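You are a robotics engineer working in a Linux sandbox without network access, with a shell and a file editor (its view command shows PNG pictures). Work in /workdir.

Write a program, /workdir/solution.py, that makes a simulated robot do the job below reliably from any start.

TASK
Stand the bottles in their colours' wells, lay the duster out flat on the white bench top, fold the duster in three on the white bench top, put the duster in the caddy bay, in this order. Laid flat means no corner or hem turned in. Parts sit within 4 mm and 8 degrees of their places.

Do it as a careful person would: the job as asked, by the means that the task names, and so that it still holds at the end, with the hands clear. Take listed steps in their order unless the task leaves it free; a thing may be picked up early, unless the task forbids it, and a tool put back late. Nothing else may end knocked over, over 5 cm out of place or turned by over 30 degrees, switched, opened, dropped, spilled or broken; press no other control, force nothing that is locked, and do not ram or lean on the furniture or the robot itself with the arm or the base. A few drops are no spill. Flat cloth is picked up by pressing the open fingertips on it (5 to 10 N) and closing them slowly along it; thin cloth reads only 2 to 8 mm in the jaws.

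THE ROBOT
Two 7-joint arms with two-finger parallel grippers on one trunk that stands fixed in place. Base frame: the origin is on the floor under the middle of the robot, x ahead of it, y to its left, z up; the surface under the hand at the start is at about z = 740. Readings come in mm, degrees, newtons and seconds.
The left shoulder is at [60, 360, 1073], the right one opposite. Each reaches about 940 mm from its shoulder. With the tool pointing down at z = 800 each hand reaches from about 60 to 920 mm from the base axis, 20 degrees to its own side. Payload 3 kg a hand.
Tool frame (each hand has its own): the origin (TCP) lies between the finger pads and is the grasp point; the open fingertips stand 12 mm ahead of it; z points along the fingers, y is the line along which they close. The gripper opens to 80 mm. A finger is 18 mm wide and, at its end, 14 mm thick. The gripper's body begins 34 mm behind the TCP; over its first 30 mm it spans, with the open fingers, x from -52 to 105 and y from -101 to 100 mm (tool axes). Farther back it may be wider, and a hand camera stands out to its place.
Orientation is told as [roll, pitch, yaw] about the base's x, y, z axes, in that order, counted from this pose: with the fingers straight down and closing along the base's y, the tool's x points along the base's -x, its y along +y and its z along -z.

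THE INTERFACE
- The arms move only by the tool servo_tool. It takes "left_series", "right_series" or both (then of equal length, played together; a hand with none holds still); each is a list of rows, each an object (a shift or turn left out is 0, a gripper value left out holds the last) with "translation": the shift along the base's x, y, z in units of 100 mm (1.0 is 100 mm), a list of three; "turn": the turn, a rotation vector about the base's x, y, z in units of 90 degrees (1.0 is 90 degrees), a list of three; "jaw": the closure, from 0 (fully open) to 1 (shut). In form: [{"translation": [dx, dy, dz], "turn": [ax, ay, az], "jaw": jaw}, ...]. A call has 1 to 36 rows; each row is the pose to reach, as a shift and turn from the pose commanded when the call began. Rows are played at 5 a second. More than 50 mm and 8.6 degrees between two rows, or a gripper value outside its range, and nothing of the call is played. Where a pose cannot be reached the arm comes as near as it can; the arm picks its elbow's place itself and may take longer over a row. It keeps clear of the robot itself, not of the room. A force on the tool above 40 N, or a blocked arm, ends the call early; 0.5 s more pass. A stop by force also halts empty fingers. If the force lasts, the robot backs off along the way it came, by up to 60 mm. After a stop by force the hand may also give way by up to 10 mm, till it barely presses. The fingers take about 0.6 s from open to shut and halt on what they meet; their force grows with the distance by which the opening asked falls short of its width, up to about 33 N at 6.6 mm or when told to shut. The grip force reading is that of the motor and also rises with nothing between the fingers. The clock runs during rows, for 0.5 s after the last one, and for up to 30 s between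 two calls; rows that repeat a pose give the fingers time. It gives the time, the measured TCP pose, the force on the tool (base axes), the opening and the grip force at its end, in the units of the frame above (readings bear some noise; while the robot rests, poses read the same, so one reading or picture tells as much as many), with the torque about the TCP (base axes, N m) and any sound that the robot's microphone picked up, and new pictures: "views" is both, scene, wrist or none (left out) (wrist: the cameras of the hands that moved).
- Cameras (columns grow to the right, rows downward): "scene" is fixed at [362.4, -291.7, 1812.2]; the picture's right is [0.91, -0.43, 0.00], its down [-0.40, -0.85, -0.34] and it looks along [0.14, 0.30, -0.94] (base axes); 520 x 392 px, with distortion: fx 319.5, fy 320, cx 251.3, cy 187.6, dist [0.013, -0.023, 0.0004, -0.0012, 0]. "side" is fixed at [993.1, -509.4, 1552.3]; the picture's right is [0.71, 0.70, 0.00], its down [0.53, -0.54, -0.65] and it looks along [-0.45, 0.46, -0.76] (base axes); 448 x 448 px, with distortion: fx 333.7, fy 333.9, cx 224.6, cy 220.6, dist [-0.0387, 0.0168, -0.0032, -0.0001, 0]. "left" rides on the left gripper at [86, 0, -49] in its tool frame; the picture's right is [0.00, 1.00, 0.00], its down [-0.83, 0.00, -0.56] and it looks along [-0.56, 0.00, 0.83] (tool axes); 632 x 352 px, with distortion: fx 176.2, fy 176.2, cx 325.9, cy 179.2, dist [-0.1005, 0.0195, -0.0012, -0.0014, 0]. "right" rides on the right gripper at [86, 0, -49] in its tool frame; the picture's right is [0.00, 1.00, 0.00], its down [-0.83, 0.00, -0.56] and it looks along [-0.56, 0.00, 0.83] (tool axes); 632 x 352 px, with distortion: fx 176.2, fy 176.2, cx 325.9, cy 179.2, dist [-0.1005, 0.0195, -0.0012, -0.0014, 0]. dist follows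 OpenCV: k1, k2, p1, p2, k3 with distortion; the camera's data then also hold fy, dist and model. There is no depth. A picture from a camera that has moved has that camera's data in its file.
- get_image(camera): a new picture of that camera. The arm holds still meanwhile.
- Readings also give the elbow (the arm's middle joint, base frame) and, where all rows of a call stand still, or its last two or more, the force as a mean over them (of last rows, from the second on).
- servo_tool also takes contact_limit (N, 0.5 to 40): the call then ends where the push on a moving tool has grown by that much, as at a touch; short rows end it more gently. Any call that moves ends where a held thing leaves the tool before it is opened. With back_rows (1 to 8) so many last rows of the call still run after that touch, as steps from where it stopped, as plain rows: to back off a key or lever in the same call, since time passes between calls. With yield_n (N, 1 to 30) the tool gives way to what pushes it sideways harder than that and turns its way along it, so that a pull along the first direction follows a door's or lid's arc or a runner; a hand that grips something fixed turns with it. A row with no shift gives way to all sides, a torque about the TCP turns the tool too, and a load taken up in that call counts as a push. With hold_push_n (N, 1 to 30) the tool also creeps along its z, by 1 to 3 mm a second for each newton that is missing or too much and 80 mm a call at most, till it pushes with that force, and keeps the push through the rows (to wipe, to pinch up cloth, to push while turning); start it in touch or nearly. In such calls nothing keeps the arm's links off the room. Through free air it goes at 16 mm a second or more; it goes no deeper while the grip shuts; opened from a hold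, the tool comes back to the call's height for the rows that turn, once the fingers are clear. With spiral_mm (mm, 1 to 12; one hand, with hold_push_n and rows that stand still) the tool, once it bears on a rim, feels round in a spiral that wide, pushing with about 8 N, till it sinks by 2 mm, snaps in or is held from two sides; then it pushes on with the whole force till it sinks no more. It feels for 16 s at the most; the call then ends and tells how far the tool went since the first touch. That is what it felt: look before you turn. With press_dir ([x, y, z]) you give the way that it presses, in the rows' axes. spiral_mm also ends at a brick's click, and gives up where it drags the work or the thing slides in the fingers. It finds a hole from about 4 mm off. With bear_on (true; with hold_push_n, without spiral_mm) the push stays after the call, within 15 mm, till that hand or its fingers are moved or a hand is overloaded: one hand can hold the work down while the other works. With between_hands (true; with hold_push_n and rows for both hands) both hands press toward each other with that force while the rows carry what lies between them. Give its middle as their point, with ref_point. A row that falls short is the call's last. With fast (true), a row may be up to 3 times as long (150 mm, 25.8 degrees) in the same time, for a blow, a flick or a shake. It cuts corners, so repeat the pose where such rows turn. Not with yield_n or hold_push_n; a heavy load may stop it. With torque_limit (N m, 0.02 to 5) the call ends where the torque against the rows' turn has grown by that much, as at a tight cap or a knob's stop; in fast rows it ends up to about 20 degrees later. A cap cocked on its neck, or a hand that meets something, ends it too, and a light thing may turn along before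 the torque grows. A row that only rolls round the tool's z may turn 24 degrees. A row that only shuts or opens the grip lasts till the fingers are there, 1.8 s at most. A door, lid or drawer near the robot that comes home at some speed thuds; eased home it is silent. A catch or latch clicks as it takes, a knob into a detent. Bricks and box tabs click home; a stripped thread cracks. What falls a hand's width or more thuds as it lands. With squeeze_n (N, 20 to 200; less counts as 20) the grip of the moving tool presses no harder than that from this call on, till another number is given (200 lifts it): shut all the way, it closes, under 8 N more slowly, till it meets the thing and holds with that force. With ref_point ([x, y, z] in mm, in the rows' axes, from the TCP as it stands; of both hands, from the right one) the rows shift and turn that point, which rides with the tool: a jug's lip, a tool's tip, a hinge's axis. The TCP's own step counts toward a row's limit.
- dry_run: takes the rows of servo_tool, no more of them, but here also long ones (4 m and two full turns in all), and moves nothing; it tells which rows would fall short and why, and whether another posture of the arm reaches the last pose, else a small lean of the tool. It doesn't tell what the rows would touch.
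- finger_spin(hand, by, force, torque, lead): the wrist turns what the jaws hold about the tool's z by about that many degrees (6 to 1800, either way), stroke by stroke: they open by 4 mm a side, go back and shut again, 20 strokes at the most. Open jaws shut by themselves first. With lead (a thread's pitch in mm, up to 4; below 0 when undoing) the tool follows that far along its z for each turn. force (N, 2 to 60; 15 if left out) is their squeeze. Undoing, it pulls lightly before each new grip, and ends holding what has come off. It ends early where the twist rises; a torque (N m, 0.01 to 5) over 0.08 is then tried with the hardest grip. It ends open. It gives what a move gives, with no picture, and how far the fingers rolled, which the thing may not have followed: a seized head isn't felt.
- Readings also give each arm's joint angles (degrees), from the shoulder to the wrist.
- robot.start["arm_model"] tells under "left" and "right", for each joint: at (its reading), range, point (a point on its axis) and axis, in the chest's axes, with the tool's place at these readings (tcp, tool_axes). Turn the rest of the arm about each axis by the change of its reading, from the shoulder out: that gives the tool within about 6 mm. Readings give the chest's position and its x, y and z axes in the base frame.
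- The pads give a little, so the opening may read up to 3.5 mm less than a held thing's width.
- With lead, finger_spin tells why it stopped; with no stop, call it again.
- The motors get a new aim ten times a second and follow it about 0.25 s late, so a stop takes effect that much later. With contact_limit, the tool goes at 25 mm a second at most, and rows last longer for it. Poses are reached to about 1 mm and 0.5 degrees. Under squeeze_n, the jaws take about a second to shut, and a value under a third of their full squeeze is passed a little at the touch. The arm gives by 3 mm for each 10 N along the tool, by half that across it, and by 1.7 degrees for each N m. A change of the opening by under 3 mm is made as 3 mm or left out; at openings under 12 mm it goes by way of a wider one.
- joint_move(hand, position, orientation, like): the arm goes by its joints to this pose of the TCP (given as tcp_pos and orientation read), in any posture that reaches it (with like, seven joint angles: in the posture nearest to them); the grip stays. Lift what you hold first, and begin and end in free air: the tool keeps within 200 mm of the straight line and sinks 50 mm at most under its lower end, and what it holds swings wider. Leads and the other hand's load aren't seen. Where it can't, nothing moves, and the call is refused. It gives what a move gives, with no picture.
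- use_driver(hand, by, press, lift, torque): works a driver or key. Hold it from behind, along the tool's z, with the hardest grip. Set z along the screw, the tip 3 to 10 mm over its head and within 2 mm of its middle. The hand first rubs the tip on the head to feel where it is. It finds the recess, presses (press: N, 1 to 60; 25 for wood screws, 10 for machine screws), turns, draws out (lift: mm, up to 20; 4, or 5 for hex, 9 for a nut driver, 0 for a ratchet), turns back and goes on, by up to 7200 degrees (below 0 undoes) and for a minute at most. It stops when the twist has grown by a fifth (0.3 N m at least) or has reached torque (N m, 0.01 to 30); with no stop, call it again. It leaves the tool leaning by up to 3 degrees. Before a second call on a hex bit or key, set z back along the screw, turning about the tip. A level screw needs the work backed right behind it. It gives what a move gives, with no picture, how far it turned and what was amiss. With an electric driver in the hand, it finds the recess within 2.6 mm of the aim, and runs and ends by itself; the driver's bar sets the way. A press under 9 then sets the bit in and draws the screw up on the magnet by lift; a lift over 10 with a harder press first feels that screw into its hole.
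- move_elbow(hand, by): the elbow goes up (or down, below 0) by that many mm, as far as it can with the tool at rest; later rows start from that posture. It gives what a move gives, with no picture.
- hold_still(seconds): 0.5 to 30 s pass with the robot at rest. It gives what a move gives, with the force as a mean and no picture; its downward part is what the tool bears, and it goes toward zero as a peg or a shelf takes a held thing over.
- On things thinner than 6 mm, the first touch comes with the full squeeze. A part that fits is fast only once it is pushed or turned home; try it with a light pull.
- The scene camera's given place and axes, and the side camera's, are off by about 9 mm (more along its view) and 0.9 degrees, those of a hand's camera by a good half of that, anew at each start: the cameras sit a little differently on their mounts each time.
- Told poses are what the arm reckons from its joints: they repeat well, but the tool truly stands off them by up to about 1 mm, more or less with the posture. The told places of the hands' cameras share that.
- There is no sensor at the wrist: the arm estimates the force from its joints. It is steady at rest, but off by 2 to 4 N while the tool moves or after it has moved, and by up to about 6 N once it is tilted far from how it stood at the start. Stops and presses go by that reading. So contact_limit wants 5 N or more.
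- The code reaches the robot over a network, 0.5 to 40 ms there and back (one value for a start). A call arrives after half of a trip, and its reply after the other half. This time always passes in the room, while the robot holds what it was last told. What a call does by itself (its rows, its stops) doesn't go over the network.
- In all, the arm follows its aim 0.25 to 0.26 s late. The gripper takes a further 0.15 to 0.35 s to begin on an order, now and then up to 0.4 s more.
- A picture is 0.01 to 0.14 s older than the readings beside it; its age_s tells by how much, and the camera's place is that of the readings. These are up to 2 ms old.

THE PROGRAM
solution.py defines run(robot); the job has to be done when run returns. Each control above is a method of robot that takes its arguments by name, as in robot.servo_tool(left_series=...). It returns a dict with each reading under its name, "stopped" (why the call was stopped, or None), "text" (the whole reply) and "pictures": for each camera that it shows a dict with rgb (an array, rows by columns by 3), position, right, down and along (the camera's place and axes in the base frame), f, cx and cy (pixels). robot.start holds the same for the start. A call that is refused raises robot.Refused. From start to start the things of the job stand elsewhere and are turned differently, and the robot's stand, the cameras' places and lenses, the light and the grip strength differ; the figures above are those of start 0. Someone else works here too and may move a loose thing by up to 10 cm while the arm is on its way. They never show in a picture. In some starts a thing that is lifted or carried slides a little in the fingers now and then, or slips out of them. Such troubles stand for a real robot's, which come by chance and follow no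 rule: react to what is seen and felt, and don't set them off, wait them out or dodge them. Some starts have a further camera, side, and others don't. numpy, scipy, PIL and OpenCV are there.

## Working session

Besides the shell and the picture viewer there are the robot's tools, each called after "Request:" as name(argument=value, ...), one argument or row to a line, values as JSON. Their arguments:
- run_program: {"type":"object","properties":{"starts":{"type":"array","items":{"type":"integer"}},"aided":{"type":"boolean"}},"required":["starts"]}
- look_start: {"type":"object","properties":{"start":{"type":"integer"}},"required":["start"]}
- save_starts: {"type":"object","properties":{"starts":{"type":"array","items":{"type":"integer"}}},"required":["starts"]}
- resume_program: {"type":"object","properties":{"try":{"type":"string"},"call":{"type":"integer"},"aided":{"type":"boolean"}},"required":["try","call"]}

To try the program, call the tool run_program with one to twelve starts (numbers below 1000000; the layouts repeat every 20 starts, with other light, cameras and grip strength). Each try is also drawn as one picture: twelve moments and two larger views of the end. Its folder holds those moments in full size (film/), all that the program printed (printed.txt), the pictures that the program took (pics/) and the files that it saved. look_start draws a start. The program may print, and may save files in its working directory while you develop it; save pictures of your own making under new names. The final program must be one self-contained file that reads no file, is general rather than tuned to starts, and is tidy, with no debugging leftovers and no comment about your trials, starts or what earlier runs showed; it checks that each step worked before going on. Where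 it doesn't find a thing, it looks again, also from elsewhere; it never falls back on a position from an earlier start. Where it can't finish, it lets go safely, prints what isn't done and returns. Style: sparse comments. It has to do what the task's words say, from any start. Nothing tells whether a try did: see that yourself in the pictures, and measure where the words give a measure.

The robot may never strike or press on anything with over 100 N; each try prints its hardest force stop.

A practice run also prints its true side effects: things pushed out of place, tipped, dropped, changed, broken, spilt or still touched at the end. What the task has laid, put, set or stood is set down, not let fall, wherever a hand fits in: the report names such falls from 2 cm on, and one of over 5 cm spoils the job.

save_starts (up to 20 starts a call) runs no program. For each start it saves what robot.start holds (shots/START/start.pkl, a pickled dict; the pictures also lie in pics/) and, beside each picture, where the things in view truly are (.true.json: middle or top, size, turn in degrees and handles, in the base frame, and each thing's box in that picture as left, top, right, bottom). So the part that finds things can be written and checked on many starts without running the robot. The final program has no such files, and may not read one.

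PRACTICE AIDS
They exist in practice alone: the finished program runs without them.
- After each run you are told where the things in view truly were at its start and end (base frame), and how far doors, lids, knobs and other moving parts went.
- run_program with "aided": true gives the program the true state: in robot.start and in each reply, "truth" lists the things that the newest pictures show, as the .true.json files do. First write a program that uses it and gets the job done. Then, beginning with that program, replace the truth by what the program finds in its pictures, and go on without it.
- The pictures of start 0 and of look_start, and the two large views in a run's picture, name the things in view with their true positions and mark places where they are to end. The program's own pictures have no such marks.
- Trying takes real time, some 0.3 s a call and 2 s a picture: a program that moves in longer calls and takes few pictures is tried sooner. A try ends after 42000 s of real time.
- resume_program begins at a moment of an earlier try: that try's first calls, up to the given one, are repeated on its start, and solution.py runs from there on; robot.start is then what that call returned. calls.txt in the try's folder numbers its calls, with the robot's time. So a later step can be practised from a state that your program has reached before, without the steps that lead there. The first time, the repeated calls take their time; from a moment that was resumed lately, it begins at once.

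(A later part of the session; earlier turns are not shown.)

```bash
cd /workdir && cat src/b_vision.py src/c_cloth.py
```

```text
CIRCLE = toward(np.arange(0, 360, 10)).T


def ramp(value, low, high):
    return np.clip((value - low) / (high - low), 0, 1)


def blur(image, sigma):
    return cv2.GaussianBlur(np.asarray(image, np.float32), (0, 0), sigma)


def known_mean(layers, least=1):
    """Mean over the layers that aren't NaN; NaN where there are too few."""
    count = np.isfinite(layers).sum(0)
    return np.where(count >= least, np.nansum(layers, 0) / np.maximum(count, 1), np.nan)


class Grid:
    """Square cells over a part of the bench; rows run along x and columns along y."""

    def __init__(self, low, high, cell):
        self.low, self.cell = np.array(low, float), cell
        self.xy = np.stack(np.meshgrid(*(np.arange(a, b, cell) for a, b in zip(low, high)), indexing='ij'), -1)

    def read(self, layer, xy):
        index = np.clip(np.round((xy - self.low) / self.cell).astype(int), 0, np.array(layer.shape) - 1)
        return layer[index[..., 0], index[..., 1]]

    def around(self, layer, offsets):
        """At each cell, the mean of the layer at these offsets from it."""
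        cells = np.round(np.asarray(offsets) / self.cell).astype(int)
        reach = np.abs(cells).max()
        kernel = np.zeros((2 * reach + 1,) * 2, np.float32)
        np.add.at(kernel, tuple((cells + reach).T), 1 / len(cells))
        seen = cv2.filter2D(np.isfinite(layer).astype(np.float32), -1, kernel)
        total = cv2.filter2D(np.nan_to_num(layer).astype(np.float32), -1, kernel)
        return np.where(seen > 0.6, total / np.maximum(seen, 0.6), np.nan)

    def peaks(self, score, count):
        score = np.nan_to_num(score, nan=-9)
        tops = np.argwhere((score == ndimage.maximum_filter(score, int(50 / self.cell))) & (score > 0))
        return sorted(((score[i, j], self.xy[i, j]) for i, j in tops), key=lambda top: -top[0])[:count]


WORKSPACE = Grid((140, -780), (1100, 720), 4.0)


class View:
    """A hand camera's picture, balanced on the white bench, with layers that are NaN behind the fingers."""

    def __init__(self, picture, hand_pose, opening, mount):
        self.picture, self.hand_pose = picture, hand_pose
        self.remount(mount)
        rgb = picture['rgb'].astype(np.float32)
        grey = cv2.blur(rgb, (5, 5))[:230:4, ::4].reshape(-1, 3)
        grey = grey[np.argsort(grey.min(1))][int(0.8 * len(grey)):int(0.97 * len(grey))]
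        self.hue, self.saturation, self.value = cv2.split(
            cv2.cvtColor(blur(rgb / np.median(grey, 0), 0.6), cv2.COLOR_RGB2HSV))
        self.hidden = np.zeros(rgb.shape[:2], np.float32)
        self.hidden[300:] = np.nan
        for side in (-1, 1):
            finger = [(x, side * (opening / 2 + y), z) for x in (-11, 11)
                      for y, z in ((-1, 14), (15, 14), (-1, -13), (12, -34), (38, -34))]
            cv2.fillConvexPoly(self.hidden, cv2.convexHull(self.project(self.on_tool(finger)).astype(np.int32)), np.nan)

    def remount(self, mount):
        """Corrects the told camera pose by a shift and a turn in its own axes."""
        told = np.array([self.picture[axis] for axis in ('right', 'down', 'along')], float)
        self.position = self.picture['position'] + mount[:3] @ told
        self.axes = Rotation.from_rotvec(mount[3:], degrees=True).as_matrix().T @ told

    def on_tool(self, points):
        return self.hand_pose[:3] + np.asarray(points) @ tool_axes(self.hand_pose).T

    def project(self, points):
        p = self.picture
        local = (np.asarray(points, float) - self.position) @ self.axes.T
        x, y = (np.clip(local[..., k] / np.maximum(local[..., 2], 1), -3, 3) for k in (0, 1))
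        k1, k2, p1, p2, k3 = p['dist']
        r = x * x + y * y
        scale = 1 + r * (k1 + r * (k2 + r * k3))
        return np.stack([p['f'] * (x * scale + 2 * p1 * x * y + p2 * (r + 2 * x * x)) + p['cx'],
                         p['fy'] * (y * scale + p1 * (r + 2 * y * y) + 2 * p2 * x * y) + p['cy']], -1)

    def sample(self, layer, points):
        uv = self.project(points).astype(np.float32)
        return cv2.remap(layer, uv[..., 0], uv[..., 1], cv2.INTER_LINEAR, borderValue=np.nan)

    def near_hue(self, name):
        return ramp(np.abs((self.hue - HUES[name] + 180) % 360 - 180), 24, 16) + self.hidden

    def colour(self, name):
        return self.near_hue(name) * ramp(self.saturation / SATURATIONS[name], 0.12, 0.88) * ramp(self.value, 0.1, 0.2)

    def chroma(self, name):
        return self.near_hue(name) * self.saturation * self.value

    def white(self):
        return ramp(self.value * (1 - self.saturation), 0.35, 0.6) + self.hidden


def find_pads(views):
    """Pixels of the two open finger pads: the blobs that are dark in all of a camera's pictures."""
    corner = np.array([170, 200])
    patch = np.max([view.value for view in views], 0)[corner[1]:320, corner[0]:480]
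    low, high = np.percentile(patch, (3, 50))
    for level in (0.25, 0.2, 0.15, 0.1):
        dark = ndimage.binary_opening(patch < low + level * (high - low), np.ones((5, 5)))
        _, _, stats, middles = cv2.connectedComponentsWithStats(dark.astype(np.uint8))
        pair = 1 + np.argsort(-stats[1:, 4])[:2]
        if len(pair) == 2 and 500 < stats[pair[1], 4] and stats[pair[0], 4] < 1.15 * stats[pair[1], 4]:
            return middles[pair[np.argsort(middles[pair, 0])]] + corner
    return None


def mount_error(view, pads, mount):
    view.remount(mount)
    return np.r_[(view.project(view.on_tool(PADS)) - pads).ravel() / 0.4, mount / (4, 4, 7, 0.35, 0.35, 0.35)]


def rim_points(centre, radius=WELL_RADIUS):
    return at_height(centre + CIRCLE * radius, CADDY_TOP)


def rim_edges(view, colour, centre, span):
    """Where the colour falls off outward round a well: which rim points show it, their pixels and normals."""
    radii = WELL_RADIUS + np.arange(-span, span, 0.25)
    points = np.stack([rim_points(centre, radius) for radius in radii], 1)
    fall = -ndimage.gaussian_filter1d(view.sample(view.chroma(colour), points), 2, axis=1, order=1)
    steepest = np.nan_to_num(fall).argmax(1)
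    good = (fall.max(1) > 0.004) & (steepest > 1) & (steepest < len(radii) - 2)
    ring = view.project(rim_points(centre))
    normal = across((np.roll(ring, 1, 0) - np.roll(ring, -1, 0)).T).T
    normal /= np.linalg.norm(normal, axis=1, keepdims=True) + 1e-9
    return good, view.project(points[np.arange(len(points)), steepest]), normal


def rim_error(view, centre, edges):
    good, pixels, normal = edges
    return ((view.project(rim_points(centre)) - pixels) * normal).sum(1)[good]


def fit_well(views, colour, centre):
    def error(xy):
        return np.concatenate([rim_error(view, xy, found) for view, found in zip(views, edges)])

    for span in (7, 4, 3):
        edges = [rim_edges(view, colour, centre, span) for view in views]
        if len(error(centre)) < 14:
            return None
        centre = least_squares(error, centre, loss='cauchy', f_scale=0.5).x
    return centre if (np.abs(error(centre)) < 0.8).sum() >= 14 else None


def fit_mount(views, pads, mount, wells):
    """Refines a camera's mount and the wells together, from views of them at several turns of the wrist."""
    def error(x):
        errors = [3 * mount_error(view, pads, x[:6]) / np.sqrt(len(views)) for view in views]
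        return np.concatenate(errors + [rim_error(view, x[6 + 2 * k:8 + 2 * k], found) for view, k, found in edges])

    state, edges = np.concatenate([mount, *wells.values()]), []
    for span in (8, 4, 3):
        error(state)
        edges = [(view, k, rim_edges(view, colour, state[6 + 2 * k:8 + 2 * k], span))
                 for view in views for k, colour in enumerate(wells)]
        state = least_squares(error, state, loss='soft_l1', f_scale=0.7).x
    return state[:6], dict(zip(wells, state[6:].reshape(-1, 2)))


def paint(view, solids, box):
    """Draws convex solids (points, shade), the last one in front, into a box of the view's pixels."""
    low, high = box
    canvas = np.zeros(4 * (high - low)[::-1], np.uint8)
    for points, shade in solids:
        fine = (view.project(points) - low + 0.5) * 4 - 0.5
        cv2.fillConvexPoly(canvas, cv2.convexHull(np.round(fine * 8).astype(np.int32)), 255 * shade, cv2.LINE_8, 3)
    return cv2.resize(canvas, None, fx=0.25, fy=0.25, interpolation=cv2.INTER_AREA) / np.float32(255)


def match(views, layers, shape, leeway, blurs=(3, 2, 1)):
    """Fits shape(view, change) to a layer of each view; gives the change and how well each view agrees."""
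    def patches(margin):
        for view, layer in zip(views, layers):
            pixels = view.project(np.concatenate([points for points, _ in shape(view, change)]))
            low = np.maximum(pixels.min(0) - margin, 0).astype(int)
            high = np.minimum(pixels.max(0) + margin, layer.shape[::-1]).astype(int)
            if (high - low).min() > margin + 4:
                yield view, (low, high), layer[low[1]:high[1], low[0]:high[0]]

    def error(x):
        misfit = [blur(np.nan_to_num(blur(paint(view, shape(view, x), box), 0.8) - seen), sigma).ravel()
                  for view, box, seen in parts]
        return np.concatenate(misfit + [x[free] / leeway[free]])

    leeway = np.array(leeway, float)
    free, change = leeway > 0, np.zeros(len(leeway))
    for sigma in blurs:
        parts = list(patches(8 + 3 * sigma))
        for _ in range(4):
            slopes = np.array([error(change + d) - error(change - d) for d in np.eye(len(free))[free] * sigma / 2])
            step = np.linalg.lstsq(slopes.T, error(change), rcond=None)[0]
            change[free] -= sigma * np.clip(step, -4, 4)
            if np.abs(step).max() < 0.15:
                break
    agreement = []
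    for view, box, seen in patches(8):
        drawn = paint(view, shape(view, change), box)
        inside, fringe = seen[drawn > 0.9], seen[(drawn < 0.05) & (blur(drawn, 2.5) > 0.03)]
        if np.isfinite(inside).sum() > max(0.4 * len(inside), 20) and np.isfinite(fringe).any():
            agreement.append(np.nanmean(inside) - np.nanmean(fringe))
    return change, agreement


class Bottle:
    """A bottle's colour, the middle of its cap and its axis from foot to cap."""

    def __init__(self, colour, cap, axis=(0, 0, 1), quality=0.0):
        self.colour, self.cap, self.axis, self.quality = colour, np.array(cap, float), unit(axis), quality

    def at(self, height):
        return self.cap + (height - CAP_HEIGHT) * self.axis

    def lean(self):
        return np.degrees(np.arccos(self.axis[2]))

    def upright(self):
        return self.lean() < 25

    def distance(self, xy):
        return np.min([np.linalg.norm(xy - self.at(h)[:2], axis=-1) for h in range(10, 150, 22)], 0) - BOTTLE_RADIUS

    def sideways(self):
        first = unit(np.cross(self.axis, (1, 0, 0) if self.axis[2] > 0.7 else (0, 0, 1)))
        return np.array([first, np.cross(first, self.axis)])

    def changed(self, change):
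        return Bottle(self.colour, self.cap + change[:3], self.axis + change[3:] @ self.sideways() / CAP_HEIGHT)

    def solids(self, view):
        ring = CIRCLE @ self.sideways()
        eye = (view.position - self.at(0)) @ self.axis
        return [(np.vstack([self.at(low) + r0 * ring, self.at(high) + r1 * ring]), coloured)
                for low, r0, high, r1, coloured in sorted(BOTTLE, key=lambda s: -abs((s[0] + s[2]) / 2 - eye))]

    def fitted(self, views, leeway, blurs=(3, 2, 1)):
        """The bottle as the views show it; leeway is for the cap's x, y, z and the foot's swing, in mm."""
        change, agreement = match(views, [view.colour(self.colour) for view in views],
                                  lambda view, x: self.changed(x).solids(view), leeway, blurs)
        bottle = self.changed(change)
        bottle.quality = sum(sorted(agreement)[-3:]) / min(len(views), 3)
        return bottle


def standing_guesses(views, colour, grid):
    scores = []
    for view in views:
        near = view.position[:2] - grid.xy
        near /= np.linalg.norm(near, axis=-1, keepdims=True) + 1e-9
        side = near[..., ::-1] * (-1, 1)

        def probe(layer, *spots):
            return np.mean([view.sample(layer, at_height(grid.xy + a * near + b * side, BENCH + z))
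                            for a, b, z in spots], 0)

        own = view.colour(colour)
        shoulder = probe(own, (20, 0, 107), (6, 18, 108), (6, -18, 108))
        cap, beside = probe(view.white(), (0, 0, 143)), probe(own, (0, 34, 104), (0, -34, 104))
        scores.append(shoulder * (0.3 + 0.7 * cap) * (1 - 0.7 * beside))
    return [Bottle(colour, at_height(xy, BENCH + CAP_HEIGHT))
            for _, xy in grid.peaks(known_mean(scores, min(2, len(views))) - 0.2, 3)]


def lying_guesses(views, colour, grid):
    found = []
    for z in (BENCH + 26, BENCH + 52, CADDY_TOP + 24):
        layer = known_mean([view.sample(view.colour(colour), at_height(grid.xy, z)) for view in views], 2)
        for azimuth in range(0, 360, 15):
            frame = np.array([toward(azimuth), toward(azimuth + 90)])
            bands = [(s - CAP_HEIGHT, t) for s in (10, 24, 38, 102, 106, 110) for t in (-12, 0, 12)]
            blank = [(s - CAP_HEIGHT, t) for s in (-14, 58, 72, 86, 136) for t in (-8, 8)]
            blank += [(s - CAP_HEIGHT, t) for s in (22, 102) for t in (-40, 40)]
            score = grid.around(layer, bands @ frame) - grid.around(layer, blank @ frame)
            found += [(top, Bottle(colour, at_height(xy, z), (*frame[0], 0))) for top, xy in grid.peaks(score, 1)]
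    return [bottle for _, bottle in sorted(found, key=lambda guess: -guess[0])[:4]]


def find_bottle(views, colour, grid=WORKSPACE):
    fits = [guess.fitted(views, STANDING, (2, 1)) for guess in standing_guesses(views, colour, grid)]
    if len(views) > 1 and not any(fit.quality > 0.68 for fit in fits):
        fits += [guess.fitted(views, LYING) for guess in lying_guesses(views, colour, grid)]
    return max((fit for fit in fits if fit.quality > 0.45), key=lambda fit: fit.quality, default=None)


def rim_score(views, colour, grid):
    layers = [view.sample(view.chroma(colour), at_height(grid.xy, CADDY_TOP)) for view in views]
    rings = [sum(weight * grid.around(layer, radius * CIRCLE) for radius, weight in ((14, -0.3), (28, 1), (38, -0.7)))
             for layer in layers]
    return np.nan_to_num(known_mean(rings, min(2, len(views))))


def find_wells(views):
    """The four coloured rims that stand in a row, or None."""
    candidates = [[xy for _, xy in WORKSPACE.peaks(rim_score(views, colour, WORKSPACE), 4)] for colour in HUES]
    for row in itertools.product(*candidates):
        gaps = sorted(np.linalg.norm(a - b) for a, b in itertools.combinations(row, 2))
        if np.abs(gaps - WELL_PITCH * np.array([1, 1, 1, 2, 2, 3])).max() < 12:
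            return dict(zip(HUES, row))
    return None


class Caddy:
    """The caddy's middle, its axes (along the wells, toward the bay) and each well's place in them."""

    def __init__(self, wells, views):
        row = np.array(list(wells.values()))
        along = np.linalg.svd(row - row.mean(0))[2][0]
        along *= np.sign(along[0])

        def darkness(side):
            points = at_height([row + side * (CADDY_HALF[1] - WELL_ROW - 6)], CADDY_TOP - 15)
            return -np.nanmean([view.sample(view.value + view.hidden, points) for view in views])

        self.axes = np.array([along, max((across(along), -across(along)), key=darkness)])
        self.middle = row.mean(0) - WELL_ROW * self.axes[1]
        self.wells = {colour: self.local(xy) for colour, xy in wells.items()}

    def local(self, xy):
        return (np.asarray(xy)[..., :2] - self.middle) @ self.axes.T

    def place(self, local):
        return self.middle + np.asarray(local) @ self.axes

    def well(self, colour):
        return self.place(self.wells[colour])

    def distance(self, xy):
        return np.linalg.norm(np.maximum(np.abs(self.local(xy)) - CADDY_HALF, 0), axis=-1)

    def follow(self, views):
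        """Finds the caddy anew by the rims of its wells; tells whether it did."""
        grid = Grid(self.middle - 330, self.middle + 330, 3.0)
        scores = {colour: rim_score(views, colour, grid) for colour in HUES}

        def best_place(turn):
            axes = self.axes @ (toward(turn), toward(turn + 90))
            total = sum(grid.read(scores[colour], grid.xy + self.wells[colour] @ axes) for colour in HUES)
            return total.max(), grid.xy.reshape(-1, 2)[total.argmax()], axes

        _, middle, axes = max((best_place(turn) for turn in range(-30, 31, 2)), key=lambda place: place[0])
        rims = [(local, fit_well(views, colour, middle + local @ axes)) for colour, local in self.wells.items()]
        rims = [rim for rim in rims if rim[1] is not None]
        if len(rims) < 2:
            return False
        local, seen = np.array(rims).swapaxes(0, 1)
        along = unit(np.polyfit(local[:, 0], seen, 1)[0])
        self.axes = np.array([along, across(along) * np.sign(across(along) @ axes[1])])
        self.middle = (seen - local @ self.axes).mean(0)
        return True


def find_edge(views):
    """The x of the bench's front edge."""
    grid = WORKSPACE
    bright = known_mean([view.sample(view.white() * np.minimum(view.value, 1), at_height(grid.xy, BENCH))
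                         for view in views])
    rise = np.median(np.nan_to_num(bright[4:] - bright[:-4])[:, np.abs(grid.xy[0, :, 1]) < 450], axis=1)
    return grid.xy[ndimage.gaussian_filter1d(rise, 1).argmax() + 2, 0, 0] if rise.max() > 0.1 else None


def find_leaflet(views, edge, caddy):
    """Corners of the footprint of the leaning leaflet, on whose plane all views show the same print, or None."""
    width, depth, slope = 420.0, 193.0, 0.53
    rise, side = np.meshgrid(np.arange(15, 200, 6.0), np.arange(-600, 600, 6.0), indexing='ij')
    layers = [blur(view.value, 1) - blur(view.value, 5) + view.hidden for view in views]

    def shared_print(x, turn):
        xy = (x, 0) + side[..., None] * toward(turn + 90) + rise[..., None] * slope * toward(turn)
        seen = np.array([view.sample(layer, np.dstack([xy, BENCH + rise])) for view, layer in zip(views, layers)])
        seen = np.clip(np.nan_to_num(seen), -0.1, 0.1) * (caddy.distance(xy) > 25)
        window = ndimage.uniform_filter1d((seen.sum(0) ** 2 - 1.3 * (seen ** 2).sum(0)).sum(0), int(width / 6) - 10)
        window = ndimage.gaussian_filter1d(window, 6)
        return window.max(), x, turn, side[0, window.argmax()]

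    _, x, turn, _ = max(shared_print(x, turn) for x in edge + np.arange(280, 700, 12) for turn in range(-24, 25, 6))
    score, x, turn, offset = max(shared_print(x + dx, turn + dt) for dx in range(-12, 13, 4) for dt in range(-4, 5, 2))
    if score < 0.25:
        return None
    corners = [(0, -width / 2), (depth, -width / 2), (depth, width / 2), (0, width / 2)] + np.array([0, offset])
    return (x, 0) + corners @ np.array([toward(turn), toward(turn + 90)])


def cloth_mask(views, grid, caddy, z=BENCH + 4):
    """The largest red patch on the bench or in the bay on which the views agree."""
    layers = np.array([view.sample(view.colour('red'), at_height(grid.xy, z)) for view in views])
    seen = np.isfinite(layers).any(0)
    red = seen & (np.nan_to_num(layers, nan=1).min(0) > 0.5)
    red &= (caddy.distance(grid.xy) > 30) | (caddy.local(grid.xy)[..., 1] > BAY_ROW - BAY_HALF[1])
    labels, count = ndimage.label(ndimage.binary_opening(red))
    sizes = np.bincount(labels.ravel())[1:] * grid.cell ** 2
    if not count or sizes.max() < 3500:
        return np.zeros_like(red)
    return ndimage.binary_fill_holes(labels == 1 + sizes.argmax())
```

```bash
cd /workdir && cat src/d_bench.py src/e_bottles.py src/debug.py src/run_bottles.py
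```

```text
class Bench:
    """What has been seen of the bench and the things on it, and the ways between them."""

    SURVEY = (((400, 400, 15), (420, -400, 15)), ((470, 170, 20), (470, -130, 20)),
              ((560, 150, -5), (560, -150, -5)), ((640, 330, 25), (620, -330, 25)))

    def __init__(self, arms):
        self.arms = arms
        self.mounts = {hand: np.zeros(6) for hand in HANDS}
        self.edge = self.caddy = self.leaflet = self.cloth = None
        self.bottles = {}

    def view(self, hand):
        picture = self.arms.now.get('pictures', {}).get(hand)
        if picture is None:
            picture = self.arms.robot.get_image(camera=hand)['pictures'][hand]
        return View(picture, self.arms.pose(hand), self.arms.width(hand), self.mounts[hand])

    def look(self, ways, **options):
        self.arms.move(ways, rest=2, views='wrist', **options)
        return [self.view(hand) for hand in ways]

    def sweep(self, shift=0):
        arms = self.arms
        arms.move({hand: arms.raised(hand, TRAVEL_Z) for hand in HANDS})
        return [view for stations in self.SURVEY for view in self.look(
            {hand: pose((x + shift, y), TRAVEL_Z, 0, pitch) for hand, (x, y, pitch) in zip(HANDS, stations)}, opening=80)]

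    def explore(self):
        """Calibrates the hand cameras on their finger pads and on the wells, and finds everything."""
        for shift in (0, 60, -50):
            views, pads = self.sweep(shift), {}
            for k, hand in enumerate(HANDS):
                pads[hand] = find_pads(views[k::2])
                if pads[hand] is not None:
                    self.mounts[hand] = least_squares(lambda m: mount_error(views[k], pads[hand], m), np.zeros(6)).x
                views[k::2] = [View(view.picture, view.hand_pose, 80, self.mounts[hand]) for view in views[k::2]]
            wells, self.edge = find_wells(views[1::2]), find_edge(views)
            if not any(found is None for found in (wells, self.edge, *pads.values())):
                break
        else:
            raise Failed('the caddy or the edge of the bench was not found')
        row = np.mean(list(wells.values()), 0)
        close = [self.look({'right': pose(row + offset, HOVER_Z, yaw, pitch)})[0]
                 for offset, yaw, pitch in (((0, 40), 75, 10), ((0, -40), -75, 10), ((50, 0), 0, 25))]
        self.mounts['right'], wells = fit_mount(close, pads['right'], self.mounts['right'], wells)
        self.caddy = Caddy(wells, views[1::2])
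        self.take_stock(views)

    def take_stock(self, views):
        self.leaflet = find_leaflet(views, self.edge, self.caddy)
        self.bottles = {colour: find_bottle(views, colour) for colour in HUES}
        self.cloth = cloth_mask(views, WORKSPACE, self.caddy, BENCH + 10)
        if self.bottles['red']:
            self.cloth &= self.bottles['red'].distance(WORKSPACE.xy) > 8

    def survey(self, shift=0):
        views = self.sweep(shift)
        self.caddy.follow(views[1::2])
        self.take_stock(views)

    def obstacles(self, lift=0, without=None):
        """For each cell, how far it is from whatever stands higher than lift."""
        grid = WORKSPACE
        blocked = self.cloth.astype(np.uint8) * (lift < 60)
        blocked[-1] = 1
        if self.leaflet is not None:
            beside = unit(self.leaflet[3] - self.leaflet[0]) * np.array([[-25], [-130], [130], [25]])
            cv2.fillConvexPoly(blocked, ((self.leaflet + beside - grid.low) / grid.cell)[:, ::-1].astype(np.int32), 1)
        distances = [grid.cell * (ndimage.distance_transform_edt(blocked == 0) - ndimage.distance_transform_edt(blocked))]
        if lift < 60:
            distances.append(self.caddy.distance(grid.xy))
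        distances += [bottle.distance(grid.xy) for bottle in self.bottles.values()
                      if bottle and bottle.colour != without and bottle.cap[2] + 30 > BENCH + lift]
        return np.min(distances, 0)

    def clearance(self, lift=0, without=None):
        return np.minimum(self.obstacles(lift, without), WORKSPACE.xy[..., 0] - self.edge)

    def floor(self, xy):
        return CADDY_FLOOR if self.caddy.distance(xy) == 0 else BENCH

    def free_spot(self, near, room, hands, without=None, reach=740):
        grid = WORKSPACE
        cost = np.linalg.norm(grid.xy - near, axis=-1) + 20 * np.maximum(room - self.clearance(0, without), 0)
        for hand in hands:
            radius = np.linalg.norm(grid.xy - SHOULDER[hand], axis=-1)
            cost[(radius < 320) | (radius > reach)] = np.inf
        return grid.xy.reshape(-1, 2)[cost.argmin()]

    def route(self, hand, start, goal, clearance):
        """Waypoints of a short way on which a carried bottle touches nothing, or None."""
        grid = WORKSPACE
        nodes = grid.xy[::10, ::10].reshape(-1, 2)
        radius = np.linalg.norm(nodes - SHOULDER[hand], axis=1)
        nodes = np.vstack([start, goal, nodes[(radius > 300) & (radius < 770) & (grid.read(clearance, nodes) > 32)]])
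        lengths = np.linalg.norm(nodes[:, None] - nodes, axis=-1)
        first, second = np.nonzero(lengths < 260)
        room = grid.read(clearance, np.linspace(nodes[first], nodes[second], 30))
        costs = np.zeros_like(lengths)
        costs[first, second] = 15 + lengths[first, second] * (1 + (np.maximum(55 - room, 0) / 8) ** 3).mean(0)
        came_from = dijkstra(costs, indices=1, return_predecessors=True)[1]
        chain = [0]
        while came_from[chain[-1]] >= 0:
            chain.append(came_from[chain[-1]])
        way = nodes[chain]
        trace = np.linspace(way[:-1], way[1:], 60)
        needed = np.minimum(31, grid.read(clearance, start) - 5 + 0.2 * np.linalg.norm(trace - start, axis=-1))
        return way if len(way) > 1 and (grid.read(clearance, trace) >= needed).all() else None


class BottleWork:
    """Takes the bottles by their caps and stands them in their wells."""

    def __init__(self, arms, bench):
        self.arms, self.bench = arms, bench

    def seated(self, colour):
        bottle = self.bench.bottles[colour]
        return bool(bottle and bottle.upright() and bottle.at(0)[2] < CADDY_FLOOR + 12
                    and np.linalg.norm(bottle.at(40)[:2] - self.bench.caddy.well(colour)) < 14)

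    def run(self):
        bench, tries = self.bench, dict.fromkeys(HUES, 0)
        while waiting := [colour for colour in HUES if not self.seated(colour) and tries[colour] < 15]:
            seen = [bench.bottles[colour] for colour in waiting if bench.bottles[colour]]
            if len(seen) < len(waiting):
                lost = next(colour for colour in waiting if not bench.bottles[colour])
                tries[lost] += 5
                bench.survey(60 if tries[lost] % 2 else -50)
                continue
            bottle = min(seen, key=lambda b: (b.upright(), np.linalg.norm(b.cap[:2] - SHOULDER['right'])))
            tries[bottle.colour] += 1
            try:
                self.advance(bottle)
            except Retry:
                self.let_go()
                bench.survey()

    def advance(self, bottle):
        """Brings a bottle one step on: onto its foot, within the right hand's reach, or into its well."""
        arms, bench, colour = self.arms, self.bench, bottle.colour
        if not bottle.upright():
            return self.stand_up(bottle)
        well, yaw = bench.caddy.well(colour), self.free_yaw(bottle)
        if np.linalg.norm(bottle.cap[:2] - SHOULDER['right']) < 765:
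            arms.park('left')
            for pitch in (0, 8, 16, -12, 24):
                over_well = [pose(well, z, 0, pitch) for z in (HOVER_Z + 20, CADDY_FLOOR + CAP_HEIGHT)]
                if arms.reaches({'right': self.approach('right', bottle.cap, yaw, pitch) + over_well}):
                    if self.pick('right', bottle, yaw, pitch):
                        self.insert(colour)
                    return None
        return self.relay(bottle, bench.free_spot(bottle.cap[:2], 75, HANDS, colour, reach=700))

    def relay(self, bottle, spot):
        yaw = self.free_yaw(bottle)
        for hand in nearest_hands(bottle.cap):
            self.arms.park(OTHER[hand])
            for pitch in (0, -12, 12, -24, 24, -36):
                ends = [pose(xy, bottle.cap[2], yaw, pitch) for xy in (bottle.cap, spot)]
                if self.arms.reaches({hand: self.approach(hand, bottle.cap, yaw, pitch) + ends}):
                    if self.pick(hand, bottle, yaw, pitch):
                        self.set_down(hand, self.carry(hand, bottle.colour, spot, yaw))
                    return
        raise Retry

    def free_yaw(self, bottle):
        def room(yaw):
            fingers = bottle.cap[:2] + np.outer((-45, 45), toward(yaw + 90))
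            return min([20] + [other.distance(fingers).min() for other in self.bench.bottles.values()
                               if other and other is not bottle])
        return max((0, 30, -30, 60, -60), key=room)

    def approach(self, hand, xy, yaw, pitch):
        """Waypoints to a place over the bottles; long ways lead past the leaflet on the robot's side."""
        here, goal = self.arms.pose(hand), pose(xy, HOVER_Z, yaw, pitch)
        way = [self.arms.raised(hand, max(here[2], HOVER_Z))]
        if abs(goal[1] - here[1]) > 250:
            x = min(goal[0], self.bench.edge + 380)
            way.append(pose((x, goal[1] - 30 * np.sign(goal[1] - here[1])), HOVER_Z + 15, yaw, pitch))
        return way + [goal]

    def pick(self, hand, bottle, yaw, pitch):
        """Grips the cap; tells whether it did, or found that the bottle stands elsewhere by now."""
        arms, bench, colour = self.arms, self.bench, bottle.colour
        views = bench.look({hand: self.approach(hand, bottle.cap, yaw, pitch)}, opening=64)
        self.track(views)
        xy = bench.bottles[colour].cap[:2]
        seen = Bottle(colour, at_height(xy, bench.floor(xy) + CAP_HEIGHT)).fitted(views, STANDING)
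        if seen.quality < 0.5:
            raise Retry
        bench.bottles[colour] = seen
        if np.linalg.norm(seen.cap[:2] - bottle.cap[:2]) > 12:
            return False
        grip = pose(seen.cap, seen.cap[2], yaw, pitch)
        arms.move({hand: grip + 43 * UP})
        if not arms.move({hand: grip}, step=5, contact_limit=8, rest=1, views='wrist'):
            raise Retry
        seen = seen.fitted([bench.view(hand)], STANDING)
        if seen.quality < 0.5 or np.linalg.norm(seen.cap - grip[:3]) > 12:
            raise Retry
        if np.linalg.norm(seen.cap - arms.pose(hand)[:3]) > 1.5:
            arms.move({hand: pose(seen.cap, seen.cap[2], yaw, pitch)}, step=5)
        self.grip(hand, 27)
        return True

    def track(self, views):
        """Looks for the standing bottles that aren't in these views where they were."""
        for colour, bottle in self.bench.bottles.items():
            if bottle and bottle.upright() and not self.seated(colour):
                if bottle.fitted(views, STANDING, (1,)).quality < 0.5:
                    found = find_bottle(views, colour, Grid(bottle.cap[:2] - 150, bottle.cap[:2] + 150, 3.0))
                    if found and found.quality > 0.7:
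                        self.bench.bottles[colour] = found

    def grip(self, hand, width):
        self.arms.stay([hand], opening=0, squeeze_n=200)
        if abs(self.arms.width(hand) - width) > 7:
            raise Retry

    def shift(self, hand, way, **options):
        if not self.arms.move({hand: way}, **options) or self.arms.width(hand) < 18:
            raise Retry

    def carry(self, hand, colour, goal, yaw):
        """Carries the held bottle as low as the things in its way allow; gives it as it then hangs."""
        here = self.arms.pose(hand)
        for lift in (16, 72, 180):
            way = self.bench.route(hand, here[:2], goal, self.bench.clearance(lift, colour))
            if way is not None and (lift > 60 or self.bench.caddy.distance(here[:2]) > 0):
                break
        else:
            way = [here, goal]
        z = BENCH + CAP_HEIGHT + lift
        poses = [pose(here, z, *here[3:])] + [pose(xy, z, yaw, here[4]) for xy in way[1:]]
        self.shift(hand, poses, step=[20] + [32] * (len(way) - 1), rest=1, views='wrist')
        return self.in_hand(hand, colour)

    def in_hand(self, hand, colour):
        views, expected = [self.bench.view(hand)], Bottle(colour, self.arms.pose(hand)[:3])
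        held = expected.fitted(views, (4, 4, 10, 10, 10), (5, 3, 2, 1))
        if held.quality < 0.5:
            raise Retry
        return held if held.lean() > 2 else expected.fitted(views, (3, 3, 8, 0, 0))

    def has_slid(self, hand, held):
        return held.lean() > 3 or np.linalg.norm(held.cap - self.arms.pose(hand)[:3]) > 4

    def standing_pose(self, hand, held, foot):
        """The hand's pose in which the bottle that it holds stands upright on that foot."""
        here = self.arms.pose(hand)
        righting = Rotation.align_vectors([(0, 0, 1)], [held.axis])[0]
        yaw, pitch, roll = (righting * Rotation.from_euler('ZYX', here[3:], degrees=True)).as_euler('ZYX', degrees=True)
        return np.r_[foot + righting.apply(here[:3] - held.at(0)), wrist_yaw(hand, yaw), pitch, roll]

    def set_down(self, hand, held):
        foot = at_height(held.cap, BENCH)
        goal = self.standing_pose(hand, held, foot)
        self.shift(hand, goal + 7 * UP, step=20)
        self.arms.move({hand: goal - 7 * UP}, step=1.5, contact_limit=5)
        self.release(hand)
        self.bench.bottles[held.colour] = Bottle(held.colour, foot + (0, 0, CAP_HEIGHT))

    def release(self, hand):
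        arms = self.arms
        arms.stay([hand], opening=min(max(arms.width(hand) + 22, 54), 80))
        here = arms.pose(hand)
        back = here - np.r_[45 * tool_axes(here)[:, 2], 0, 0, 0]
        arms.move({hand: [back, pose(back, max(back[2], HOVER_Z + 10), *here[3:])]}, step=25, rest=1)

    def let_go(self):
        """Lowers whatever is held till it bears, and takes the hands off it."""
        arms = self.arms
        for hand in HANDS:
            if 8 < arms.width(hand) < 52:
                arms.move({hand: arms.raised(hand, BENCH + 22)}, step=2.5, contact_limit=5)
            if arms.pose(hand)[2] < TRAVEL_Z - 20:
                self.release(hand)

    def insert(self, colour):
        arms, bench, caddy, hand = self.arms, self.bench, self.bench.caddy, 'right'
        beside = bench.free_spot(caddy.place((caddy.wells[colour][0], CADDY_HALF[1] + 55)), 50, [hand], colour)
        if caddy.distance(arms.pose(hand)[:2]) > 70:
            held = self.carry(hand, colour, beside, 0)
            if self.has_slid(hand, held):
                return self.set_down(hand, held)
        for _ in range(3):
            held = self.carry(hand, colour, caddy.place(caddy.wells[colour] + (0, 85)), 0)
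            views = [bench.view(hand)]
            well = fit_well(views, colour, caddy.well(colour))
            if well is None:
                caddy.follow(views)
                continue
            caddy.middle = caddy.middle + well - caddy.well(colour)
            goal, depth = self.standing_pose(hand, held, at_height(well, CADDY_FLOOR)), CADDY_TOP - CADDY_FLOOR
            over = goal + (depth + 14) * UP
            self.shift(hand, [pose(held.cap, *over[2:]), over, over - 7 * UP], step=30)
            arms.move({hand: [goal + rise * UP for rise in (depth + 3, depth - 8, 10, -6)]},
                      step=(4, 2, 5, 1.6), contact_limit=7)
            if arms.width(hand) < 18:
                raise Retry
            if arms.pose(hand)[2] < goal[2] + 9:
                self.release(hand)
                standing = Bottle(colour, at_height(well, CADDY_FLOOR + CAP_HEIGHT))
                bench.bottles[colour] = standing.fitted([bench.view(hand)], (3, 3, 0, 0, 0))
                if bench.bottles[colour].quality < 0.35:
                    raise Retry
                return None
            self.shift(hand, over, step=15)
        self.set_down(hand, self.carry(hand, colour, beside, 0))
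        raise Retry

    def stand_up(self, bottle):
        """Swings a fallen bottle up by its cap; where there is no room for that, it is laid elsewhere first."""
        arms, bench = self.arms, self.bench
        hand = nearest_hands(bottle.at(70))[0]
        arms.park(OTHER[hand])
        views = [bench.look({hand: self.approach(hand, bottle.at(70)[:2] + (0, side), 0, 10)}, opening=76)[0]
                 for side in (-50, 50)]
        bottle = bench.bottles[bottle.colour] = bottle.fitted(views, LYING)
        if bottle.quality < 0.4:
            raise Retry
        if bottle.upright():
            return
        if not self.can_swing(hand, bottle, 0):
            self.lay_in_the_open(hand, bottle)
            return
        over, near, grip, *arc = self.swing(hand, bottle)
        bottle = bottle.fitted(bench.look({hand: [over, near]}, opening=64), (20, 20, 0, 20, 0))
        over, near, grip, *arc = self.swing(hand, bottle)
        if bottle.quality < 0.5 or not arms.move({hand: [near, grip]}, step=5, contact_limit=10):
            raise Retry
        self.grip(hand, 27)
        self.shift(hand, arc, step=20, rest=1, views='wrist')
        self.set_down(hand, self.in_hand(hand, bottle.colour))

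    @staticmethod
    def swing(hand, bottle):
        yaw, along = wrist_yaw(hand, heading(bottle.axis)), unit(bottle.axis[:2])
        length = CAP_HEIGHT + 4
        way = [pose(bottle.at(length), z, yaw, 35) for z in (HOVER_Z, BENCH + 80, BENCH + BOTTLE_RADIUS + 1)]
        for angle in range(0, 91, 15):
            cos, sin = toward(angle)
            way.append(pose(bottle.at(0)[:2] + along * length * cos,
                            BENCH + 12 + length * sin + BOTTLE_RADIUS * cos, yaw, 35 - angle))
        return way

    def can_swing(self, hand, bottle, margin):
        def clear(lift, heights, rooms):
            points = np.array([bottle.at(height)[:2] for height in heights])
            return (WORKSPACE.read(self.bench.obstacles(lift, bottle.colour), points) > np.add(rooms, margin)).all()

        level = max(bottle.at(0)[2], bottle.cap[2]) < BENCH + 33 and bottle.at(0)[0] > self.bench.edge + 50
        return (level and clear(0, (0, 80, 170), (40, 70, 95)) and clear(70, (-90, 0, 100, 260), (80, 105, 105, 50))
                and self.arms.reaches({hand: self.swing(hand, bottle)}))

    def lay_in_the_open(self, hand, bottle):
        arms, bench, colour, middle = self.arms, self.bench, bottle.colour, bottle.at(70)
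        spots = [bench.free_spot(near, 140, [hand], colour, reach=680)
                 for near in (middle[:2], (bench.edge + 220, 0), (bench.edge + 250, 330))]
        places = (Bottle(colour, at_height(spot + 61 * toward(azimuth), BENCH + BOTTLE_RADIUS), (*toward(azimuth), 0))
                  for spot in spots for azimuth in (0, 45, -45, 90, -90, 135, -135, 180))
        place = next((place for place in places if self.can_swing(hand, place, 8)), None)
        crowding = [other for other in bench.bottles.values() if other and other.upright() and (
            other.distance(middle[:2]) < 108 or (place is None and not self.seated(other.colour)))]
        if crowding and (self.seated(crowding[0].colour) or bench.caddy.distance(middle[:2]) < 30):
            return self.relay(crowding[0], bench.free_spot((bench.edge + 340, 150), 70, HANDS, crowding[0].colour))
        if crowding:
            return self.advance(crowding[0])
        for flip, sign in ((0, 1), (180, -1)) if place else ():
            rise = np.degrees(np.arcsin(bottle.axis[2]))
            grip = pose(middle, middle[2] + 4, wrist_yaw(hand, heading(bottle.axis) + flip), -sign * rise / 2)
            goal = pose(place.at(70), BENCH + BOTTLE_RADIUS + 4, wrist_yaw(hand, heading(place.axis) + flip), sign * rise / 2)
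            over, beyond = (pose(end, HOVER_Z + 10, *end[3:]) for end in (grip, goal))
            if arms.reaches({hand: [over, grip, over, beyond, goal]}):
                arms.move({hand: over}, opening=76)
                arms.move({hand: grip}, step=5, contact_limit=10)
                if arms.pose(hand)[2] > grip[2] + 8:
                    raise Retry
                self.grip(hand, 46)
                self.shift(hand, [over, beyond, goal + 30 * UP], step=30)
                arms.move({hand: goal - 8 * UP}, step=2, contact_limit=6)
                self.release(hand)
                bench.bottles[colour] = place
                return None
        raise Retry


import time, pickle, traceback, sys
np.set_printoptions(precision=1, suppress=True, linewidth=190)
LOG = open('log.txt', 'w')
def log(*a): print(*a, file=LOG, flush=True)
def fmt(x):
    if isinstance(x, Bottle): return f'<{x.colour} {x.cap} ax{(x.axis*57.3)[:2]} q={x.quality:.2f}>'
    if isinstance(x, np.ndarray): return str(x).replace('\n', '') if x.size < 40 else f'arr{x.shape}'
    if isinstance(x, (list, tuple)): return '[' + ','.join(fmt(y) for y in x[:9]) + ']'
    if isinstance(x, dict): return '{' + ','.join(f'{k}:{fmt(v)}' for k, v in x.items()) + '}'
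    if isinstance(x, (float, np.floating)): return f'{x:.2f}'
    if isinstance(x, View): return 'V%s' % getattr(x, 'n', '')
    if hasattr(x, 'dbg'): return x.dbg()
    return str(x)[:40]
DEPTH = [0]; G = {}
def trace(cls, name, pre=True):
    f = getattr(cls, name) if cls else globals()[name]
    def w(*a, **k):
        args = fmt(a[1:] if cls else a)
        if pre: log('  ' * DEPTH[0] + f'{name}{args}')
        DEPTH[0] += 1
        try: r = f(*a, **k)
        except (Retry, Failed) as e:
            if not hasattr(e, 'seen'):
                e.seen = 1; tb = traceback.extract_tb(e.__traceback__)[-1]; m = f'!! {type(e).__name__} {e} in {tb.name}:{tb.lineno} call {G["n"]}'; log(m); print(m)
            raise
        finally: DEPTH[0] -= 1
        if r is not None or not pre: log('  ' * DEPTH[0] + f'{name}{"" if pre else args} -> {fmt(r)}')
        return r
    if cls: setattr(cls, name, w)
    else: globals()[name] = w
class Spy:
    def __init__(s, robot): s.r = robot; s.start = robot.start; s.Refused = robot.Refused; G['n'] = G.get('n0', 0); G['spy'] = s; s.T = {}
    def __getattr__(s, name):
        def call(**k):
            r = getattr(s.r, name)(**k); G['n'] += 1
            if name == 'dry_run': log('  ' * DEPTH[0] + f'#{G["n"]} dry', {a: str(b)[:200] for a, b in r.items() if 'short' in a}); return r
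            t = '  ' * DEPTH[0] + f'#{G["n"]} t={r.get("time")} '
            for h in HANDS:
                if h + '_series' in k: t += f'{h[0]}{len(k[h+"_series"])} {np.array(r[h+"_tcp_pos"])}{np.array(r[h+"_orientation"])[::-1].round()} F{np.array(r[h+"_contact_force"]).round()} w={r[h+"_gripper_width"]} g={r[h+"_finger_force"]} '
            extra = {a: str(b)[:150] for a, b in r.items() if a not in s.start and a not in ('text', 'stopped', 'truth', 'pictures') and 'mean' not in a and 'allow' not in a}
            log(t, (r['stopped'] or '')[:110], extra or '')
            if r['stopped'] and 'left the tool' in r['stopped']: print(t.strip(), 'SLIP')
            if r.get('pictures'):
                for th in r.get('truth', []):
                    key = th.get('own_corners') or [th.get('centre'), th.get('tilt')]
                    if s.T.get(th['name'], (None,))[0] != key and 'centre' in th: log('  ' * DEPTH[0] + '   TRUE', th['name'], th['centre'], th.get('tilt', ''), th.get('own_corners', ''), th.get('lies_open', ''), th.get('top_z', ''))
                    s.T[th['name']] = (key, th)
            return r
        return call
_view = Bench.view
def view(self, hand):
    v = _view(self, hand); v.n = f'{G["n"]}{hand[0]}'
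    pickle.dump(({**v.picture, 'rgb': cv2.imencode('.png', v.picture['rgb'][..., ::-1])[1]}, v.hand_pose, self.arms.width(hand), self.mounts[hand], {k: t[1] for k, t in G['spy'].T.items()}), open(f'v{G["n"]:03d}{hand[0]}.pkl', 'wb'))
    return v
Bench.view = view
def save_state(bench, name='state.pkl'):
    pickle.dump(dict(mounts=bench.mounts, edge=bench.edge, leaflet=bench.leaflet, caddy=bench.caddy.__dict__, n=G['n']), open(name, 'wb'))
for n in ('advance', 'pick', 'carry', 'in_hand', 'set_down', 'insert', 'stand_up', 'let_go', 'relay', 'lay_in_the_open', 'can_swing'): trace(BottleWork, n)
for n in ('survey', 'route', 'free_spot'): trace(Bench, n)
for n in ('fit_well', 'find_bottle', 'find_leaflet', 'find_edge', 'fit_mount'): trace(None, n, False)
trace(Caddy, 'follow')
trace(Bottle, 'fitted', False)
def run(robot):
    t0 = time.time()
    arms = Arms(Spy(robot)); bench = Bench(arms)
    try:
        bench.explore(); save_state(bench)
        work = BottleWork(arms, bench); work.run()
        arms.park(*HANDS); save_state(bench)
        print('seated', [work.seated(c) for c in HUES], 'calls', G['n'], 'real', round(time.time() - t0))
    except Failed as e: print('failed', e)
```

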